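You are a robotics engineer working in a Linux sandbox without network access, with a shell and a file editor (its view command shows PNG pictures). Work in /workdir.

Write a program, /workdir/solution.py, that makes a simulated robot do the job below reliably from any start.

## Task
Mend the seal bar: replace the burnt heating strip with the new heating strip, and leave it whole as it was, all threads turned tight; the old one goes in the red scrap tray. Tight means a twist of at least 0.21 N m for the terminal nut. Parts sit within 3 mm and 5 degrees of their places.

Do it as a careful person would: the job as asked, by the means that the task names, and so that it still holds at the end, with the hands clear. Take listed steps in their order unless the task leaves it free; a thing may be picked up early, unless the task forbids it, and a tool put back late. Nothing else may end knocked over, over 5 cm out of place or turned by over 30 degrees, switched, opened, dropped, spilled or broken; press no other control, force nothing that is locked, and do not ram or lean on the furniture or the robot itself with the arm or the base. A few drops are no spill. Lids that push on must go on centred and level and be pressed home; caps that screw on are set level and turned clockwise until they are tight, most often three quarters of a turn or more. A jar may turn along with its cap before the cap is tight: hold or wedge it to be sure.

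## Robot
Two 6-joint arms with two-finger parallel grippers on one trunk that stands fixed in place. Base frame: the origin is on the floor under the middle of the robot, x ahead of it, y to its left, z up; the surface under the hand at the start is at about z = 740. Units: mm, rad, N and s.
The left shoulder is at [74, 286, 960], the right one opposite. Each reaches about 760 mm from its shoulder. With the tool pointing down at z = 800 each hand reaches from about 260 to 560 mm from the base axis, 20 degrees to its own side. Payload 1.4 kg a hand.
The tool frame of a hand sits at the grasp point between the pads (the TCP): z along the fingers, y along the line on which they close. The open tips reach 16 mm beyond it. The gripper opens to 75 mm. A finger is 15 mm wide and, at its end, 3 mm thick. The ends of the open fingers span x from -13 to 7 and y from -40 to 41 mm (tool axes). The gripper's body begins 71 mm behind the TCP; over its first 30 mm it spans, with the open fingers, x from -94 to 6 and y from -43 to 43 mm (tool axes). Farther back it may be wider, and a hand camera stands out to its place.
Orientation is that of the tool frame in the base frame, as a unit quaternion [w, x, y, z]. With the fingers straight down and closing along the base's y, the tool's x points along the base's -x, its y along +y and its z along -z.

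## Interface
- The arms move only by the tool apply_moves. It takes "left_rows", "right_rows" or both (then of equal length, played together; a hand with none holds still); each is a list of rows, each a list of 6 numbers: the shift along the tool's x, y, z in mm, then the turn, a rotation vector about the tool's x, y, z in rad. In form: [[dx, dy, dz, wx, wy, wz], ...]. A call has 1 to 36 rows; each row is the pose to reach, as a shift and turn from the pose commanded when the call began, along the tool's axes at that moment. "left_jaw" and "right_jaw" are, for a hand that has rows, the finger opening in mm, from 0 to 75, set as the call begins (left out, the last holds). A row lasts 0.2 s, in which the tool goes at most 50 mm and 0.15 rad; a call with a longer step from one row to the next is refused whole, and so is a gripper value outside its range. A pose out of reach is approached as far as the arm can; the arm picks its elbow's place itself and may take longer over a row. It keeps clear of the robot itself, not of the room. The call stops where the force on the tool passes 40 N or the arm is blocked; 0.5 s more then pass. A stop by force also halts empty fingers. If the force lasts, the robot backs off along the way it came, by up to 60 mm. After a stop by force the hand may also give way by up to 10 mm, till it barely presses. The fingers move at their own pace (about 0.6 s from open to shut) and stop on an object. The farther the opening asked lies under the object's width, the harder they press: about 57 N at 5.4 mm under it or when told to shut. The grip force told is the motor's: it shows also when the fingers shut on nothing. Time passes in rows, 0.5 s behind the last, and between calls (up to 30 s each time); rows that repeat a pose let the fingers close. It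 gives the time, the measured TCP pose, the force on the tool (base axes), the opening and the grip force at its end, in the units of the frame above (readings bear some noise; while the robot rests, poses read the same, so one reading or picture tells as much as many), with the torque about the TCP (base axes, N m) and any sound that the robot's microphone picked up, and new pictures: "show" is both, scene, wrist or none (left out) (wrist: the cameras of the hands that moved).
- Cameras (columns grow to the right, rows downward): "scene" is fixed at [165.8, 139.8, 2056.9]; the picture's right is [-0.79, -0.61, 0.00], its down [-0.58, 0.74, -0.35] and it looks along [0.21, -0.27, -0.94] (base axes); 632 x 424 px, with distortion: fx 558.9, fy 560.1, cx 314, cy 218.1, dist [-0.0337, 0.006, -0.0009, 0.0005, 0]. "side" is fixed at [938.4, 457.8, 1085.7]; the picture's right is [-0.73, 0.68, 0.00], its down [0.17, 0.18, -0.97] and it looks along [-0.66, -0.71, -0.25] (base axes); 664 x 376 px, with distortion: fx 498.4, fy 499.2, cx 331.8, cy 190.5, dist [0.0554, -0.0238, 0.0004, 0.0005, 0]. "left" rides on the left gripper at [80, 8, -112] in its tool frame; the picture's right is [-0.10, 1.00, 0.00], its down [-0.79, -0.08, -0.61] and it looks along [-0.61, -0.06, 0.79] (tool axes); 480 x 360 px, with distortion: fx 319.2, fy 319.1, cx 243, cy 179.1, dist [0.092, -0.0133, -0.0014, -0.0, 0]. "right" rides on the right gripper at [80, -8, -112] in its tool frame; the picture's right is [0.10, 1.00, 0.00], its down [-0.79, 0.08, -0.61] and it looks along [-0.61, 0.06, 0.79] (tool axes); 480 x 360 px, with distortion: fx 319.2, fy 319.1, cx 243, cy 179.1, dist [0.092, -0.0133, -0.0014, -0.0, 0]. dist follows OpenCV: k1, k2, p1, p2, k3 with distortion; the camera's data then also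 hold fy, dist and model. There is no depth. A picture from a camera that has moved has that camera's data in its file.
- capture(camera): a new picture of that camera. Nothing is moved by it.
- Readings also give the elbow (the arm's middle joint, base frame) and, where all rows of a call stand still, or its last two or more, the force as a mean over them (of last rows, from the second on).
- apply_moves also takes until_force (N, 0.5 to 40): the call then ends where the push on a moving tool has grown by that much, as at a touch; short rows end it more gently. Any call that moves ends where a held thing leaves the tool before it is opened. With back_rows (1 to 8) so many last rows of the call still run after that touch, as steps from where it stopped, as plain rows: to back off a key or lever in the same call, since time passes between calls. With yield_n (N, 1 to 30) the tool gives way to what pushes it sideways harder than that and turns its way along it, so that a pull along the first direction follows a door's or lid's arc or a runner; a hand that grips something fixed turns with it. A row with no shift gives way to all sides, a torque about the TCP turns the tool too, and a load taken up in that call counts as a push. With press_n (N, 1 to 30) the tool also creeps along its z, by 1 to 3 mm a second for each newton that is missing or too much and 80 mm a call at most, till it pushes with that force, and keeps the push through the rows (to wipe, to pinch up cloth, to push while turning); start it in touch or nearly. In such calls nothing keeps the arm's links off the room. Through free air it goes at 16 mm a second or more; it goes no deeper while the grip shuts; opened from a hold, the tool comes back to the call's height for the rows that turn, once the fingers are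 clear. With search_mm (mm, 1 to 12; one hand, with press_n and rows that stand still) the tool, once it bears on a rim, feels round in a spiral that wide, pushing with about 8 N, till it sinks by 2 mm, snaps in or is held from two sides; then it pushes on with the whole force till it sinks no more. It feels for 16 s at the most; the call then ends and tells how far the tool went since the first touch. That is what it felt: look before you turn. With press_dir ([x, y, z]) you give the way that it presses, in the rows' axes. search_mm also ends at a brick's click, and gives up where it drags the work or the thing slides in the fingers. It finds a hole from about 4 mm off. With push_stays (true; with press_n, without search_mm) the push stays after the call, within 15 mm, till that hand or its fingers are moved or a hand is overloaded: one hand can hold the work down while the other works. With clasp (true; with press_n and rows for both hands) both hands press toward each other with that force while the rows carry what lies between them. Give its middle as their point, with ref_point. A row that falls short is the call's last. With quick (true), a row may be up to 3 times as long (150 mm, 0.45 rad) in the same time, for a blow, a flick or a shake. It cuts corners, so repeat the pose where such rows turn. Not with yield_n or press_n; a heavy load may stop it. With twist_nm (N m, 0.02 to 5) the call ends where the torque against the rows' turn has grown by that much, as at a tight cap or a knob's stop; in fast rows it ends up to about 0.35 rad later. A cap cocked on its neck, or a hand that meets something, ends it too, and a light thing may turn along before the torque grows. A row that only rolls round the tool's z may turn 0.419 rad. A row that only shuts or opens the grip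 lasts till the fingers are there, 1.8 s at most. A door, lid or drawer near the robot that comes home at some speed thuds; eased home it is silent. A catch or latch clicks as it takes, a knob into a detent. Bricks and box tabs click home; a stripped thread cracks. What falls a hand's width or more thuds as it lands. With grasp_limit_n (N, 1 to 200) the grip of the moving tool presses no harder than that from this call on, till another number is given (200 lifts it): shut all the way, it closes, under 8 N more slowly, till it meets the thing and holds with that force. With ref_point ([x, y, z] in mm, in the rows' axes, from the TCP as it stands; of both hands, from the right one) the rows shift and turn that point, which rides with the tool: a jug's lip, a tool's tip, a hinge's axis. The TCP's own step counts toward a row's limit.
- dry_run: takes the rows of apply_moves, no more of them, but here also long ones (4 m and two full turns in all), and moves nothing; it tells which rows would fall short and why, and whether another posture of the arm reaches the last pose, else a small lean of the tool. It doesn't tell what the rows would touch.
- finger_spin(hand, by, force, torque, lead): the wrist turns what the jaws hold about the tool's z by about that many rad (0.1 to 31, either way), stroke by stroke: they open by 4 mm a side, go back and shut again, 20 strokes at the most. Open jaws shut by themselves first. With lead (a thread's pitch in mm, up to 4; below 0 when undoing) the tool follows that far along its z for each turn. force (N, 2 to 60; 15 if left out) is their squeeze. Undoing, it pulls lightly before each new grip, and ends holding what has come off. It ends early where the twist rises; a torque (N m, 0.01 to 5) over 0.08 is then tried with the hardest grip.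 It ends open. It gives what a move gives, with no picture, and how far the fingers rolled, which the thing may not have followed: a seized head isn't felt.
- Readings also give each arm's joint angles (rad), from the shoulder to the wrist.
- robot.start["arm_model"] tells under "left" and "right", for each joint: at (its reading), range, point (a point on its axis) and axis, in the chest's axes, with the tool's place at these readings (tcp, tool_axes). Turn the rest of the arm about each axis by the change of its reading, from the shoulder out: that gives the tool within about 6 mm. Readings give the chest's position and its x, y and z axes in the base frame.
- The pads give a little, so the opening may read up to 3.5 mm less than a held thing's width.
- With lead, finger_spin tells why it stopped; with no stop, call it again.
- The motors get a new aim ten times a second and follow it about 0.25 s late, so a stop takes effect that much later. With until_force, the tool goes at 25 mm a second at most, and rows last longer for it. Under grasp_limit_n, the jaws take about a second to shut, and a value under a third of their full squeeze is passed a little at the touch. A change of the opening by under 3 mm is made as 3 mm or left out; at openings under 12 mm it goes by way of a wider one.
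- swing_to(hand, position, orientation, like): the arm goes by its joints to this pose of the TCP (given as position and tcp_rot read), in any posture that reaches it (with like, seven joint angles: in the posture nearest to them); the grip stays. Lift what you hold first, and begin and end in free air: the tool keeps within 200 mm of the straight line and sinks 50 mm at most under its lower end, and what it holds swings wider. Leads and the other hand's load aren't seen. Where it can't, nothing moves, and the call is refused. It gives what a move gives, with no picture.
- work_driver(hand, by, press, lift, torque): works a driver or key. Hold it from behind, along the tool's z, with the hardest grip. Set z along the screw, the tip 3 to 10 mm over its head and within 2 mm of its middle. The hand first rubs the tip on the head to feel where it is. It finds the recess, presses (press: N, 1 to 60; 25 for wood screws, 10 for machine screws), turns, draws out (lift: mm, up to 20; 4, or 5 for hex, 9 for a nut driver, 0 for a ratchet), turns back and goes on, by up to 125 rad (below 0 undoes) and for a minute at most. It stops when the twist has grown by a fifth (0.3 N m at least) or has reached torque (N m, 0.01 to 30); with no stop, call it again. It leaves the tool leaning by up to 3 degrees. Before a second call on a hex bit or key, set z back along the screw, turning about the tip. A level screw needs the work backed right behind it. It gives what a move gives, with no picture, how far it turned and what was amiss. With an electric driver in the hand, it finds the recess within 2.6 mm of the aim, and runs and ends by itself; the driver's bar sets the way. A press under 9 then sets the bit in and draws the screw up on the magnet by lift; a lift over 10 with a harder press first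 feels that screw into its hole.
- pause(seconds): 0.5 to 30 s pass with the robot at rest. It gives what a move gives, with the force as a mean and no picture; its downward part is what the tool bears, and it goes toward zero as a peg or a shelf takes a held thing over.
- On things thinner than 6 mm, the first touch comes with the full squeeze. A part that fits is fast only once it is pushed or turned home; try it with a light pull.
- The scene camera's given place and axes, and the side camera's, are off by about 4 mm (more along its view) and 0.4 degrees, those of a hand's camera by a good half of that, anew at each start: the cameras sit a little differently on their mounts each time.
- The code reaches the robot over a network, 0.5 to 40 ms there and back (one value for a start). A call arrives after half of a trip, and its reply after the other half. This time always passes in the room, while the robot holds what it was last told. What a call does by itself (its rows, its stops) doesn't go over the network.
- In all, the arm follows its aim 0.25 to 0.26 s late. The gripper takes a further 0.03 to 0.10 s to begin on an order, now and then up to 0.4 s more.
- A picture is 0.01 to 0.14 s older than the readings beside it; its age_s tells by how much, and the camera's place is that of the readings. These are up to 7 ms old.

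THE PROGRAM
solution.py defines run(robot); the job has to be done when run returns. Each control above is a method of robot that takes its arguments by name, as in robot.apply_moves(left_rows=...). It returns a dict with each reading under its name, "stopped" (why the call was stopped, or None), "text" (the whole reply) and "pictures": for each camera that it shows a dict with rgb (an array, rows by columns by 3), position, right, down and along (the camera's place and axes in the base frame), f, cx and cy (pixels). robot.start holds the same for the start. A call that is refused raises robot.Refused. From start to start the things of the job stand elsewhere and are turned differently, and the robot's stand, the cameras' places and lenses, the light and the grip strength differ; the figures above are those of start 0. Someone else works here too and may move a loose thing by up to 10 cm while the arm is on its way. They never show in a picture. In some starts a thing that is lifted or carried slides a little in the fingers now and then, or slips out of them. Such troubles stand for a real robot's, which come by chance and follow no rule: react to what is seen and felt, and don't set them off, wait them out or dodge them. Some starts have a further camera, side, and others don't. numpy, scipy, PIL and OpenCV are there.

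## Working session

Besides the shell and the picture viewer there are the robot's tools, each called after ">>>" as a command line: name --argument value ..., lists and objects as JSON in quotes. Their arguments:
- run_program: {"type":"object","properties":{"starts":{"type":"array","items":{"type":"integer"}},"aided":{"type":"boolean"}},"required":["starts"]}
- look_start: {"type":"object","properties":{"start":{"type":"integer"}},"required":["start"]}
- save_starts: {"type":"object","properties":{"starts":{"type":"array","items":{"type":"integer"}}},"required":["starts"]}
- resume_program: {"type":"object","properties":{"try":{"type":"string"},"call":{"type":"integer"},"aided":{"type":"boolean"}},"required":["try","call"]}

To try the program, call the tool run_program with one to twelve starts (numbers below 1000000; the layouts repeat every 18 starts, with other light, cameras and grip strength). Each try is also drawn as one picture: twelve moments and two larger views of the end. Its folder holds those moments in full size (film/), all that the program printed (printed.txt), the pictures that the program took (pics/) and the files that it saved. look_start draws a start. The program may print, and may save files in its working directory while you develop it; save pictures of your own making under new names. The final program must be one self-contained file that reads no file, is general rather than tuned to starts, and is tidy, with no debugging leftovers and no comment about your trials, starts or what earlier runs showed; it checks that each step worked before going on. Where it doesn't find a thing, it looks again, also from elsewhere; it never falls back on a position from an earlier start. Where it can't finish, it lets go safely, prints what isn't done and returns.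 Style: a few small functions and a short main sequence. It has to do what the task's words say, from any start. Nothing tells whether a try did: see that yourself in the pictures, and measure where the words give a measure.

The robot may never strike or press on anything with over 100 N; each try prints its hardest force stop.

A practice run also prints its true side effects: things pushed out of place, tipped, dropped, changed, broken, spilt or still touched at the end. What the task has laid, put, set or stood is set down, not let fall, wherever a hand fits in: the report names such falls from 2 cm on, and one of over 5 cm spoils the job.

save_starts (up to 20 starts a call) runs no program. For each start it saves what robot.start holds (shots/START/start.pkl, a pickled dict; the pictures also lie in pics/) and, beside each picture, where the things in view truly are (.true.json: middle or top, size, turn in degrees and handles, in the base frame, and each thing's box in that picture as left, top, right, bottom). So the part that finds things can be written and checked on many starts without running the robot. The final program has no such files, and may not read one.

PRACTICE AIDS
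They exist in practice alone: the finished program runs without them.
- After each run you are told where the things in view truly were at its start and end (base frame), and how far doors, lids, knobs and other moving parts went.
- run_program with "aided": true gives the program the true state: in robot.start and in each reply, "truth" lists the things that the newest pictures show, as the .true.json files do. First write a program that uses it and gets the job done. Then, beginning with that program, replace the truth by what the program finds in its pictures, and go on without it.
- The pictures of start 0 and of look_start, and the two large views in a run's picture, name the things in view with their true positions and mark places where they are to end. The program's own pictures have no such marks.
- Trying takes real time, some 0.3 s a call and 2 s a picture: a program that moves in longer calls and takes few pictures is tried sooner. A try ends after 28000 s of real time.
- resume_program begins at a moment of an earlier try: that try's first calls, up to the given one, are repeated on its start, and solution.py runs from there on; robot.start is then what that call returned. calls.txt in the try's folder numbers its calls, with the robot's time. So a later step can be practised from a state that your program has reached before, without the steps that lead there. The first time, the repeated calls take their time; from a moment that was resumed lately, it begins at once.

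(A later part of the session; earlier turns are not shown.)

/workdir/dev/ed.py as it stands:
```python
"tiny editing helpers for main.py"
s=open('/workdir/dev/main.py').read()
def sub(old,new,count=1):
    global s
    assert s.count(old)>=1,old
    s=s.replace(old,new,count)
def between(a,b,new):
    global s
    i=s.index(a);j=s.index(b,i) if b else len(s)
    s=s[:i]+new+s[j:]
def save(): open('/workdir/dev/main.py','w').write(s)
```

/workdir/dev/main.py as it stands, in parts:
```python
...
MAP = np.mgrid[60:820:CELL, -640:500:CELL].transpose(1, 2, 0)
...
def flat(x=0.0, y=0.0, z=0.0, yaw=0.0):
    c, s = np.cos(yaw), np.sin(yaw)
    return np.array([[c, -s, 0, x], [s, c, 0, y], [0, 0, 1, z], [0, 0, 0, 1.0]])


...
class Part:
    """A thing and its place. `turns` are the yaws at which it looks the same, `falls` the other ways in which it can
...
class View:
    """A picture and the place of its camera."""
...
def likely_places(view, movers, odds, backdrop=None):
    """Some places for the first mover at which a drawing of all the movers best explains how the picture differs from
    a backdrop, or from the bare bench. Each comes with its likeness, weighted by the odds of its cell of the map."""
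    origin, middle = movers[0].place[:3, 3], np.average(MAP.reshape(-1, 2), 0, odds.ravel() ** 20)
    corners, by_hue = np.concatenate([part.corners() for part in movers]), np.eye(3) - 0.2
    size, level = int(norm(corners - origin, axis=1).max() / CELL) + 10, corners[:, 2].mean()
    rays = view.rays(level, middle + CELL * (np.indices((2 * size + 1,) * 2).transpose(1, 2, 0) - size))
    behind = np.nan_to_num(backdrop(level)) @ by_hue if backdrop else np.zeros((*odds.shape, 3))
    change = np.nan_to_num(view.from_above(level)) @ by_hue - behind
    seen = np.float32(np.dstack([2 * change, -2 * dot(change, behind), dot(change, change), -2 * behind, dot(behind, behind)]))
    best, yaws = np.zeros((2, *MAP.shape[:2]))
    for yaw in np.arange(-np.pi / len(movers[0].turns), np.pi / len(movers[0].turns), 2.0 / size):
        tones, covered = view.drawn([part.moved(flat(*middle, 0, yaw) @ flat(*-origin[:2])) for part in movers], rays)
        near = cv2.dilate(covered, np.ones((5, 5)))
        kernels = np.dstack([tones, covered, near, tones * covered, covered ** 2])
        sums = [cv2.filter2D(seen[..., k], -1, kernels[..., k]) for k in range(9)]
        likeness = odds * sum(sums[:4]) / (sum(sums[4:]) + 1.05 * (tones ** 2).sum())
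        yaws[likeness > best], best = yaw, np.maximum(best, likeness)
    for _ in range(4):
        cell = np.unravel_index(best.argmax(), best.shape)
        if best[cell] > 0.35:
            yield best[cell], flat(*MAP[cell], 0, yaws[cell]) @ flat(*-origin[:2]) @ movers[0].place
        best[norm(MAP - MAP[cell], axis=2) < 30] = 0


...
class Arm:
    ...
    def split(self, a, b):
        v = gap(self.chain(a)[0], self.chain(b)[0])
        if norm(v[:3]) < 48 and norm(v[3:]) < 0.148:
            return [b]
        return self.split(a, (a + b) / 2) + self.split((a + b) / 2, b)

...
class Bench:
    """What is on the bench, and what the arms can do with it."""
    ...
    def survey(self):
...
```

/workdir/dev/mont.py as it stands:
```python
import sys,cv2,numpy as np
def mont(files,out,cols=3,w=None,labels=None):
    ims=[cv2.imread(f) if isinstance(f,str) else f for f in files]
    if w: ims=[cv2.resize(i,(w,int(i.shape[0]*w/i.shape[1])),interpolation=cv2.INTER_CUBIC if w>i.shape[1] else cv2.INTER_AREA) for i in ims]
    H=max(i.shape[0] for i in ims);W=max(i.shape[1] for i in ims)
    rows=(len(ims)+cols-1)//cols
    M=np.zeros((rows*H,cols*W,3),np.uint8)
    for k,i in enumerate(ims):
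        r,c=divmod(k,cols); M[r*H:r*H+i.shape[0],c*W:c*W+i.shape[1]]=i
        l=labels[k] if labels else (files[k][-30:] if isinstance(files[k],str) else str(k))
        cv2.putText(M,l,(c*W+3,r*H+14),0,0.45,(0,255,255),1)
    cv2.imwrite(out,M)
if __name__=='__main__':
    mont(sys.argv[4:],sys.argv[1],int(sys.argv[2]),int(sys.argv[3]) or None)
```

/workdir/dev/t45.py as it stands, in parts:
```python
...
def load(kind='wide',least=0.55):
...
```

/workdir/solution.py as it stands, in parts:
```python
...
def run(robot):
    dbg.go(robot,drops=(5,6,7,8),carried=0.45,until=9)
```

```bash
cd /workdir/dev && cat ../runs/055_start905/pics/003_scene.json | tr -d ' \n' | cut -c1-500; echo; cat > t86.py <<'E'
"survey on logged overviews and saved starts"
import sys,glob,json,os,importlib,pickle,time
import numpy as np,cv2
from multiprocessing import Pool
M=importlib.import_module(sys.argv[1])
def pic(f):
    p=json.load(open(f[:-4]+'.json'));p['rgb']=cv2.imread(f)[...,::-1].copy();return p
NAMES={'jig':'non-stick cover','scrap tray':'scrap','new strip':'new heating strip','strip rest':'strip rest'}
TR={}
for f in glob.glob('/workdir/shots/*/pics/*.true.json'):
    L=int(f.split('/')[3])%18
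    js=json.load(open(f))
    for t in js if isinstance(js,list) else js['things']:
        c=t.get('centre') or t.get('middle') or t.get('top')
        if c: TR[L,t['name']]=c
def one(d):
    n=int(d.split('start')[-1].split('/')[-1]);fs=sorted(glob.glob(d+'/pics/*scene.png'));fs=fs[1:4] or fs
    if not fs: return
    B=M.Bench(type('X',(),dict(start=pickle.load(open('/workdir/shots/0/start.pkl','rb')))))
    views=[M.View(pic(f)) for f in fs];B.overviews=lambda:iter(views);out=[];s0=M.search.__dict__.get('old',M.search)
    def search(view,movers,*a):
        rs=sorted(s0(view,movers,*a),key=lambda r:-r[0]);c=TR[n%18,NAMES[movers[0].name]]
        es=[np.linalg.norm((m@movers[0].place)[:2,3]-c[:2]) for w,m in rs]
        good=max([w for (w,m),e in zip(rs,es) if e<28],default=0);bad=max([w for (w,m),e in zip(rs,es) if e>=28],default=0)
        out.append('%s%2.0f/%2.0f(%d)%s'%(movers[0].name[-4:].strip()[0],good*100,bad*100,es[0] if es else -1,'!' if bad>=good or good<.6 else ' '));return rs
    search.old=s0;M.search=search;t=time.time()
    try: B.survey()
    except M.Mishap as e: out=out[:5]+['FAIL']
    return '%5d tilt%2.0f %2.0fs '%(n,np.degrees(np.arccos(-views[0].place[2,2])),time.time()-t)+' '.join(out)
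if __name__=='__main__':
    with Pool(2) as p:
        for o in p.imap(one,[d for g in sys.argv[2:] for d in sorted(glob.glob('/workdir/'+g))]):
            if o: print(o,flush=True)
E
OMP_NUM_THREADS=1 timeout 570 python t86.py main 'runs/05[2-6]*' 2>&1 | tail -70
```

```text
{"position":[-33.3,70.6,1778.1],"right":[-0.2175,-0.9761,0.0],"down":[-0.9109,0.203,-0.3594],"along":[0.3508,-0.0782,-0.9332],"f":558.9,"cx":314.0,"cy":218.1,"fy":560.1,"dist":[-0.0337,0.006,-0.0009,0.0005,0],"model":"radial","age_s":0.086}

  415 tilt19 23s j74/40(13)  t78/66(13)  t72/39(13)  r87/56(14) 
  419 tilt24 22s j70/52(9)  t71/62(9)  t72/38(9)  r84/53(9) 
  420 tilt26 44s j75/59(9)  t 0/51(335)! t 0/52(335)! t 0/51(335)! t 0/51(335)! FAIL
  422 tilt21 23s j78/42(4)  t79/69(4)  t76/39(3)  r79/52(1) 
  424 tilt16 22s j79/59(2)  t85/74(2)  t72/63(1)  r82/56(1) 
  425 tilt21 22s j75/39(2)  t79/72(8)  t70/38(5)  r79/52(5) 
  426 tilt17 22s j81/56(5)  t80/69(2)  t79/44(5)  r79/43(6) 
  428 tilt23 22s j75/39(7)  t67/57(6)  t70/38(6)  r85/57(4) 
  429 tilt23 21s j76/40(4)  t70/59(4)  t72/38(4)  r85/56(4) 
  437 tilt11 20s j76/58(4)  t75/65(4)  t76/40(5)  r85/60(5) 
  419 tilt24 20s j70/52(9)  t71/62(9)  t72/38(9)  r84/53(9) 
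  504 tilt21 21s j81/62(3)  t80/70(3)  t75/39(3)  r80/36(3) 
  505 tilt21 20s j72/40(6)  t72/61(6)  t69/39(7)  r86/54(6) 
  506 tilt11 21s j81/61(6)  t79/74(5)  t80/47(7)  r85/55(8) 
  507 tilt22 20s j81/60(2)  t80/77(2)  t74/38(3)  r71/54(5) 
  509 tilt27 20s j75/22(4)  t72/65(2)  t75/38(4)  r80/53(4) 
  510 tilt21 21s j75/55(4)  t77/65(5)  t70/34(4)  r85/34(4) 
  512 tilt 8 21s j81/60(5)  t76/40(7)  t76/38(4)  r86/56(5) 
  514 tilt11 22s j81/58(5)  t82/73(4)  t76/40(6)  r73/29(5) 
  516 tilt19 30s j80/56(3)  t 0/43(543)! t80/69(3)  t75/41(4)  r78/30(3) 
  519 tilt23 23s j78/36(3)  t80/71(1)  t74/37(4)  r83/54(4) 
  527 tilt29 26s j74/51(3)  t77/65(5)  t75/41(5)  r80/53(6) 
  510 tilt21 24s j75/55(4)  t77/64(5)  t70/34(4)  r85/34(4) 
  541 tilt22 24s j76/40(18)  t76/63(17)  t70/39(17)  r84/54(17) 
  542 tilt10 45s j80/59(8)  t 0/38(538)! t 0/41(588)! t 0/38(538)! t 0/38(538)! FAIL
  543 tilt18 44s j81/52(4)  t 0/42(485)! t 0/44(324)! t 0/43(494)! t 0/42(485)! FAIL
  544 tilt20 22s j77/47(7)  t66/35(7)  t71/43(6)  r86/52(8) 
  547 tilt14 22s j77/40(3)  t78/68(2)  t70/37(4)  r87/54(3) 
  548 tilt18 23s j77/41(8)  t75/66(6)  t75/37(8)  r86/55(8) 
  549 tilt12 43s j79/57(10)  t 0/41(552)! t 0/38(551)! t 0/40(552)! t 0/41(552)! FAIL
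  551 tilt13 22s j79/57(4)  t79/73(5)  t75/38(5)  r85/54(6) 
  552 tilt20 23s j81/55(3)  t81/73(2)  t81/45(2)  r82/35(3) 
  555 tilt23 47s j79/57(12)  t 0/42(417)! t 0/53(355)! t 0/43(447)! t 0/42(417)! FAIL
  556 tilt13 23s j78/58(8)  t79/35(6)  t70/38(8)  r86/57(8) 
  900 tilt16 24s j79/34(7)  t76/69(5)  t77/39(8)  r85/35(8) 
  901 tilt20 23s j77/57(6)  t81/71(6)  t74/40(6)  r69/54(10) 
  902 tilt 5 44s j79/60(5)  t 0/37(529)! t 0/37(516)! t 0/37(530)! t 0/37(529)! FAIL
  905 tilt21 22s j75/29(7)  t72/39(7)  t73/40(6)  r82/54(6) 
  906 tilt13 22s j82/63(4)  t81/39(3)  t78/37(5)  r80/37(5) 
  908 tilt12 22s j77/40(2)  t78/68(2)  t74/38(3)  r85/55(1) 
  910 tilt17 22s j80/57(7)  t87/75(7)  t74/43(7)  r80/53(7) 
  911 tilt12 22s j78/54(0)  t78/73(1)  t75/39(0)  r86/55(0) 
  913 tilt 9 22s j80/60(3)  t80/70(3)  t79/44(3)  r82/56(1) 
  914 tilt 5 22s j81/62(1)  t82/74(1)  t79/46(2)  r82/53(2) 
```

```bash
cd /workdir/dev && cat > t87.py <<'E'
import sys,glob,json,pickle,time
import numpy as np,cv2
import main,main_055
np.set_printoptions(suppress=True,precision=2)
def pic(f):
    p=json.load(open(f[:-4]+'.json'));p['rgb']=cv2.imread(f)[...,::-1].copy();return p
for d in ('054_start542','052_start420'):
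  f=sorted(glob.glob(f'/workdir/runs/{d}/pics/*scene.png'))[1]
  for M in main_055,main:
    v=M.View(pic(f));t=time.time()
    print([(round(l,2),P[:2,3]) for l,P in M.likely_places(v,[M.Part('t',M.TRAY,M.flat(z=740))],M.MAP[...,0]>0)],time.time()-t)
E
OMP_NUM_THREADS=1 python t87.py
```

```text
[(np.float64(0.85), array([291., -37.])), (np.float64(0.82), array([267., -58.])), (np.float64(0.81), array([315., -19.])), (np.float64(0.78), array([243., -76.]))] 3.6851840019226074
[(np.float64(0.69), array([426., 386.])), (np.float64(0.68), array([405., 362.])), (np.float64(0.68), array([384., 338.])), (np.float64(0.68), array([507., 470.]))] 5.419421434402466
[(np.float64(0.89), array([453.,   5.])), (np.float64(0.85), array([429., -16.])), (np.float64(0.84), array([477.,  26.])), (np.float64(0.8), array([408., -40.]))] 3.7525315284729004
[(np.float64(0.76), array([519., 344.])), (np.float64(0.76), array([489., 473.])), (np.float64(0.76), array([510., 497.])), (np.float64(0.76), array([486., 443.]))] 5.310336351394653
```

```bash
cd /workdir/dev && python - <<'E'
from ed import *
sub('''        near = cv2.dilate(covered, np.ones((5, 5)))
''','''        tones, near = np.float32(tones @ by_hue), cv2.dilate(covered, np.ones((5, 5)))
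''')
sub("np.pi / len(movers[0].turns), 2.0 / size)","np.pi / len(movers[0].turns), 2.5 / size)")
save()
E
OMP_NUM_THREADS=1 python t87.py; OMP_NUM_THREADS=1 nohup python t86.py main 'runs/056*' 'shots/18??' 'runs/05[45]*' > /tmp/a0 2>&1 & sleep 560; cat /tmp/a0
```

```text
[(np.float64(0.85), array([291., -37.])), (np.float64(0.82), array([267., -58.])), (np.float64(0.81), array([315., -19.])), (np.float64(0.78), array([243., -76.]))] 4.002112865447998
[(np.float64(0.85), array([291., -37.])), (np.float64(0.81), array([267., -55.])), (np.float64(0.81), array([315., -16.])), (np.float64(0.78), array([243., -76.]))] 4.151453733444214
[(np.float64(0.89), array([453.,   5.])), (np.float64(0.85), array([429., -16.])), (np.float64(0.84), array([477.,  26.])), (np.float64(0.8), array([408., -40.]))] 3.756972074508667
[(np.float64(0.89), array([447.,   2.])), (np.float64(0.84), array([423., -22.])), (np.float64(0.84), array([471.,  23.])), (np.float64(0.79), array([399., -43.]))] 4.199228048324585
  558 tilt18 19s j81/59(9)  t80/69(9)  t71/38(10)  r85/48(10) 
  559 tilt13 19s j87/65(8)  t87/76(7)  t77/32(8)  r82/52(8) 
  560 tilt16 18s j85/61(4)  t85/79(3)  t77/38(5)  r84/52(4) 
  562 tilt24 18s j85/60(1)  t75/67(5)  t75/42(1)  r83/48(1) 
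  563 tilt15 18s j68/59(6)  t84/77(3)  t66/37(7)  r82/53(5) 
  564 tilt27 18s j80/54(3)  t90/78(4)  t75/37(3)  r84/34(3) 
  568 tilt44 18s j74/46(5)  t94/82(5)  t79/32(4)  r75/34(5) 
  570 tilt19 18s j86/61(3)  t85/75(4)  t74/32(4)  r84/33(4) 
  571 tilt15 18s j87/64(9)  t88/77(8)  t75/34(10)  r84/57(9) 
  572 tilt 9 18s j87/65(2)  t87/80(1)  t76/42(2)  r80/54(1) 
  573 tilt19 17s j85/65(5)  t89/78(3)  t73/73(5)  r85/53(5) 
  574 tilt16 17s j85/64(1)  t89/77(1)  t81/35(1)  r84/56(2) 
 1800 tilt 9 20s j72/55(1)  t83/74(2)  t 0/39(143)! t 0/39(143)! FAIL
 1801 tilt17 20s j73/55(0)  t63/64(148)! t 0/37(148)! t 0/37(148)! FAIL
 1802 tilt19 18s j78/56(3)  t59/51(3)! t75/40(4)  r76/46(3) 
 1803 tilt21 18s j88/61(8)  t69/72(59)! t76/38(9)  r78/34(9) 
 1804 tilt10 20s j82/61(0)  t72/65(3)  t 0/39(132)! t 0/39(132)! FAIL
 1805 tilt 9 13s j54/34(10)! j54/34(10)! FAIL
 1806 tilt10 18s j87/66(10)  t87/80(10)  t70/39(12)  r76/33(11) 
 1807 tilt25 20s j78/53(12)  t91/80(13)  t68/39(13)  r 0/48(115)! r 0/48(115)! FAIL
 1808 tilt19 18s j77/58(6)  t82/77(7)  t65/37(7)  r79/49(8) 
 1809 tilt20 18s j68/44(10)  t61/55(9)  t73/34(11)  r79/50(13) 
 1810 tilt18 19s j84/59(9)  t81/71(8)  t 0/38(315)! t 0/38(315)! FAIL
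 1811 tilt21 18s j81/56(12)  t89/85(14)  t73/36(11)  r81/55(12) 
 1812 tilt26 18s j85/61(8)  t86/76(6)  t71/27(8)  r80/33(8) 
 1813 tilt14 20s j80/60(12)  t88/78(12)  t 0/39(142)! t 0/39(142)! FAIL
 1814 tilt15 19s j75/57(1)  t85/81(1)  t 0/43(123)! t 0/43(123)! FAIL
 1815 tilt23 18s j77/55(10)  t87/76(8)  t73/43(12)  r84/53(12) 
 1816 tilt 8 19s j76/61(6)  t66/58(7)  t 0/37(135)! t 0/37(135)! FAIL
 1817 tilt20 18s j84/61(5)  t79/68(5)  t73/40(3)  r73/49(3) 
 1818 tilt18 19s j57/47(5)! t63/55(5)  t 0/38(238)! t 0/38(238)! FAIL
 1819 tilt55 19s j69/37(11)  t87/77(13)  t72/38(11)  r79/49(12) 
  510 tilt21 18s j84/62(4)  t86/73(5)  t72/37(4)  r86/33(4) 
  541 tilt22 18s j85/59(18)  t84/72(17)  t72/35(17)  r84/50(17) 
  542 tilt10 17s j85/65(8)  t88/81(8)  t80/38(8)  r81/52(10) 
  543 tilt18 18s j86/64(4)  t86/77(3)  t78/38(3)  r82/50(3) 
  544 tilt20 18s j85/58(7)  t70/61(7)  t73/40(6)  r84/51(8) 
  547 tilt14 19s j85/63(3)  t87/77(2)  t71/36(4)  r86/50(3) 
  548 tilt18 19s j85/61(8)  t84/75(6)  t76/39(8)  r83/49(8) 
  549 tilt12 19s j87/65(9)  t88/79(8)  t74/32(10)  r85/51(10) 
  551 tilt13 19s j86/63(4)  t87/80(5)  t76/37(5)  r85/54(6) 
  552 tilt20 19s j88/65(3)  t89/80(2)  t82/38(2)  r84/35(3) 
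  555 tilt23 18s j85/64(12)  t89/79(12)  t77/33(12)  r81/52(14) 
  556 tilt13 18s j86/62(8)  t88/78(6)  t72/32(8)  r86/56(8) 
  900 tilt16 18s j86/62(7)  t84/77(5)  t77/40(8)  r84/33(8) 
  901 tilt20 19s j86/64(6)  t89/79(6)  t76/37(6)  r69/49(10) 
  902 tilt 5 18s j85/65(5)  t86/76(4)  t77/40(5)  r84/55(5) 
  905 tilt21 18s j83/58(7)  t77/66(7)  t75/38(6)  r82/53(6) 
  906 tilt13 18s j87/67(4)  t90/78(3)  t79/36(5)  r81/34(5) 
  908 tilt12 19s j86/63(2)  t87/78(2)  t76/35(3)  r85/51(1) 
  910 tilt17 18s j84/64(7)  t93/75(7)  t74/36(7)  r82/45(7) 
  911 tilt12 19s j86/64(0)  t85/79(1)  t76/33(0)  r84/54(0) 
  913 tilt 9 18s j85/64(3)  t89/78(3)  t80/35(3)  r83/55(1) 
  914 tilt 5 18s j85/64(1)  t89/81(1)  t80/38(2)  r83/53(2) 
  915 tilt19 18s j84/62(10)  t88/78(10)  t74/36(11)  r85/52(11) 
  917 tilt23 18s j85/60(7)  t89/78(6)  t73/39(7)  r84/51(7) 
```

>>> save_starts --starts '[1820,1821,1822,1823,1824,1825,1826,1827,1828,1829,1830,1831,1832,1833,1834,1835,1836,1837,1838,1839]'

```text
shots/1820: start.pkl, pics/000_scene.true.json, pics/000_right.true.json, pics/000_left.true.json, pics/000_side.true.json
shots/1821: start.pkl, pics/000_scene.true.json, pics/000_right.true.json, pics/000_left.true.json, pics/000_side.true.json
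shots/1822: start.pkl, pics/000_scene.true.json, pics/000_right.true.json, pics/000_left.true.json, pics/000_side.true.json
shots/1823: start.pkl, pics/000_scene.true.json, pics/000_right.true.json, pics/000_left.true.json, pics/000_side.true.json
shots/1824: start.pkl, pics/000_scene.true.json, pics/000_right.true.json, pics/000_left.true.json, pics/000_side.true.json
shots/1825: start.pkl, pics/000_scene.true.json, pics/000_right.true.json, pics/000_left.true.json, pics/000_side.true.json
shots/1826: start.pkl, pics/000_scene.true.json, pics/000_right.true.json, pics/000_left.true.json, pics/000_side.true.json
shots/1827: start.pkl, pics/000_scene.true.json, pics/000_right.true.json, pics/000_left.true.json, pics/000_side.true.json
shots/1828: start.pkl, pics/000_scene.true.json, pics/000_right.true.json, pics/000_left.true.json, pics/000_side.true.json
shots/1829: start.pkl, pics/000_scene.true.json, pics/000_right.true.json, pics/000_left.true.json, pics/000_side.true.json
shots/1830: start.pkl, pics/000_scene.true.json, pics/000_right.true.json, pics/000_left.true.json, pics/000_side.true.json
shots/1831: start.pkl, pics/000_scene.true.json, pics/000_right.true.json, pics/000_left.true.json, pics/000_side.true.json
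shots/1832: start.pkl, pics/000_scene.true.json, pics/000_right.true.json, pics/000_left.true.json, pics/000_side.true.json
shots/1833: start.pkl, pics/000_scene.true.json, pics/000_right.true.json, pics/000_left.true.json, pics/000_side.true.json
shots/1834: start.pkl, pics/000_scene.true.json, pics/000_right.true.json, pics/000_left.true.json, pics/000_side.true.json
shots/1835: start.pkl, pics/000_scene.true.json, pics/000_right.true.json, pics/000_left.true.json, pics/000_side.true.json
shots/1836: start.pkl, pics/000_scene.true.json, pics/000_right.true.json, pics/000_left.true.json, pics/000_side.true.json
shots/1837: start.pkl, pics/000_scene.true.json, pics/000_right.true.json, pics/000_left.true.json, pics/000_side.true.json
shots/1838: start.pkl, pics/000_scene.true.json, pics/000_right.true.json, pics/000_left.true.json, pics/000_side.true.json
shots/1839: start.pkl, pics/000_scene.true.json, pics/000_right.true.json, pics/000_left.true.json, pics/000_side.true.json
```

>>> save_starts --starts '[1840,1841,1842,1843,1844,1845,1846,1847,1848,1849,1850,1851,1852,1853,1854,1855,1856,1857,1858,1859]'

```text
shots/1840: start.pkl, pics/000_scene.true.json, pics/000_right.true.json, pics/000_left.true.json, pics/000_side.true.json
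shots/1841: start.pkl, pics/000_scene.true.json, pics/000_right.true.json, pics/000_left.true.json, pics/000_side.true.json
shots/1842: start.pkl, pics/000_scene.true.json, pics/000_right.true.json, pics/000_left.true.json, pics/000_side.true.json
shots/1843: start.pkl, pics/000_scene.true.json, pics/000_right.true.json, pics/000_left.true.json, pics/000_side.true.json
shots/1844: start.pkl, pics/000_scene.true.json, pics/000_right.true.json, pics/000_left.true.json, pics/000_side.true.json
shots/1845: start.pkl, pics/000_scene.true.json, pics/000_right.true.json, pics/000_left.true.json, pics/000_side.true.json
shots/1846: start.pkl, pics/000_scene.true.json, pics/000_right.true.json, pics/000_left.true.json, pics/000_side.true.json
shots/1847: start.pkl, pics/000_scene.true.json, pics/000_right.true.json, pics/000_left.true.json, pics/000_side.true.json
shots/1848: start.pkl, pics/000_scene.true.json, pics/000_right.true.json, pics/000_left.true.json, pics/000_side.true.json
shots/1849: start.pkl, pics/000_scene.true.json, pics/000_right.true.json, pics/000_left.true.json, pics/000_side.true.json
shots/1850: start.pkl, pics/000_scene.true.json, pics/000_right.true.json, pics/000_left.true.json, pics/000_side.true.json
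shots/1851: start.pkl, pics/000_scene.true.json, pics/000_right.true.json, pics/000_left.true.json, pics/000_side.true.json
shots/1852: start.pkl, pics/000_scene.true.json, pics/000_right.true.json, pics/000_left.true.json, pics/000_side.true.json
shots/1853: start.pkl, pics/000_scene.true.json, pics/000_right.true.json, pics/000_left.true.json, pics/000_side.true.json
shots/1854: start.pkl, pics/000_scene.true.json, pics/000_right.true.json, pics/000_left.true.json, pics/000_side.true.json
shots/1855: start.pkl, pics/000_scene.true.json, pics/000_right.true.json, pics/000_left.true.json, pics/000_side.true.json
shots/1856: start.pkl, pics/000_scene.true.json, pics/000_right.true.json, pics/000_left.true.json, pics/000_side.true.json
shots/1857: start.pkl, pics/000_scene.true.json, pics/000_right.true.json, pics/000_left.true.json, pics/000_side.true.json
shots/1858: start.pkl, pics/000_scene.true.json, pics/000_right.true.json, pics/000_left.true.json, pics/000_side.true.json
shots/1859: start.pkl, pics/000_scene.true.json, pics/000_right.true.json, pics/000_left.true.json, pics/000_side.true.json
```

>>> save_starts --starts '[1860,1861,1862,1863,1864,1865,1866,1867,1868,1869,1870,1871,1872,1873,1874,1875,1876,1877,1878,1879]'

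```text
shots/1860: start.pkl, pics/000_scene.true.json, pics/000_right.true.json, pics/000_left.true.json, pics/000_side.true.json
shots/1861: start.pkl, pics/000_scene.true.json, pics/000_right.true.json, pics/000_left.true.json, pics/000_side.true.json
shots/1862: start.pkl, pics/000_scene.true.json, pics/000_right.true.json, pics/000_left.true.json, pics/000_side.true.json
shots/1863: start.pkl, pics/000_scene.true.json, pics/000_right.true.json, pics/000_left.true.json, pics/000_side.true.json
shots/1864: start.pkl, pics/000_scene.true.json, pics/000_right.true.json, pics/000_left.true.json, pics/000_side.true.json
shots/1865: start.pkl, pics/000_scene.true.json, pics/000_right.true.json, pics/000_left.true.json, pics/000_side.true.json
shots/1866: start.pkl, pics/000_scene.true.json, pics/000_right.true.json, pics/000_left.true.json, pics/000_side.true.json
shots/1867: start.pkl, pics/000_scene.true.json, pics/000_right.true.json, pics/000_left.true.json, pics/000_side.true.json
shots/1868: start.pkl, pics/000_scene.true.json, pics/000_right.true.json, pics/000_left.true.json, pics/000_side.true.json
shots/1869: start.pkl, pics/000_scene.true.json, pics/000_right.true.json, pics/000_left.true.json, pics/000_side.true.json
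shots/1870: start.pkl, pics/000_scene.true.json, pics/000_right.true.json, pics/000_left.true.json, pics/000_side.true.json
shots/1871: start.pkl, pics/000_scene.true.json, pics/000_right.true.json, pics/000_left.true.json, pics/000_side.true.json
shots/1872: start.pkl, pics/000_scene.true.json, pics/000_right.true.json, pics/000_left.true.json, pics/000_side.true.json
shots/1873: start.pkl, pics/000_scene.true.json, pics/000_right.true.json, pics/000_left.true.json, pics/000_side.true.json
shots/1874: start.pkl, pics/000_scene.true.json, pics/000_right.true.json, pics/000_left.true.json, pics/000_side.true.json
shots/1875: start.pkl, pics/000_scene.true.json, pics/000_right.true.json, pics/000_left.true.json, pics/000_side.true.json
shots/1876: start.pkl, pics/000_scene.true.json, pics/000_right.true.json, pics/000_left.true.json, pics/000_side.true.json
shots/1877: start.pkl, pics/000_scene.true.json, pics/000_right.true.json, pics/000_left.true.json, pics/000_side.true.json
shots/1878: start.pkl, pics/000_scene.true.json, pics/000_right.true.json, pics/000_left.true.json, pics/000_side.true.json
shots/1879: start.pkl, pics/000_scene.true.json, pics/000_right.true.json, pics/000_left.true.json, pics/000_side.true.json
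```

```bash
cd /workdir && python - <<'E'
import glob,json,numpy as np,subprocess
rows=[]
for f in glob.glob('shots/*/pics/000_scene.json'):
    p=json.load(open(f));rows.append((np.degrees(np.arccos(-p['along'][2])),f.split('/')[1],np.round(p['position'])))
rows.sort(key=lambda r:-r[0])
for r in rows[:12]: print('%.0f'%r[0],r[1],r[2])
print(len(rows))
subprocess.run(['python','dev/mont.py','view/a.jpg','3','600']+[f'shots/{r[1]}/pics/000_scene.png' for r in rows[:8]]+[sorted(glob.glob('runs/056_start573/pics/*scene.png'))[1]])
E
head -8 runs/056_start573/dbg.txt | cut -c1-200
```

```text
55 1819 [ 535.  651. 1347.]
45 1823 [ 552. -518. 1493.]
27 1864 [ 179. -408. 1701.]
27 1840 [ -44. -168. 1683.]
26 2 [ 323.  344. 1722.]
26 1812 [ 223. -342. 1737.]
26 1870 [-1.000e+00 -2.900e+01  1.707e+03]
25 1828 [  50. -268. 1705.]
25 1807 [  94.  254. 1721.]
25 6 [ 134. -202. 1765.]
24 1849 [ 307.  320. 2023.]
24 1877 [-142.  193. 2045.]
98
STEP 0 find the parts n=0 t=0
  search jig 0.80 [ 479.2 -172.9  740. ] 44.9 | 0.61 [ 445.3 -206.7  740. ] 44.9 | 0.60 [ 512.  -140.2  740. ] 44.9 | 0.72 [ 478.9 -173.2  740. ] 44.9
  search scrap tray 0.89 [459.3  -2.6 740. ] 50.1 | 0.87 [458.8  -3.2 740. ] 50.1 | 0.78 [482.9  25.5 740. ] 50.0 | 0.73 [424.  -44.9 740. ] 50.1
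  search new strip 0.74 [ 600.8 -243.3  754. ] 53.1 | 0.73 [ 491. -177.  754.] 44.8 | 0.33 [ 645.9 -442.9  754. ] -27.4 | 0.32 [ 797.8 -236.9  754. ] -50.0
  search strip rest 0.87 [ 620.8 -257.6  740. ] 53.2 | 0.57 [ 723.5 -310.8  740. ] 45.9 | 0.54 [ 670.9 -365.1  740. ] 45.5 | 0.44 [ 703.9 -344.4  740. ] 34.2
  truth [('new heati', [596.0, -240.0, 756.0], -127.0, 0), ('non-stick', [474.0, -171.0, 775.0], -135.0, 0), ('end clamp', [581.0, -64.0, 787.0], -135.0, 0), ('end clamp', [368.0, -277.0, 787.0], 45.0
STEP 1 take off a nut n=9 t=0
  fingers 0.88 (-0.2 0.7 -2.1|-0.0 -0.0 0.0)
```

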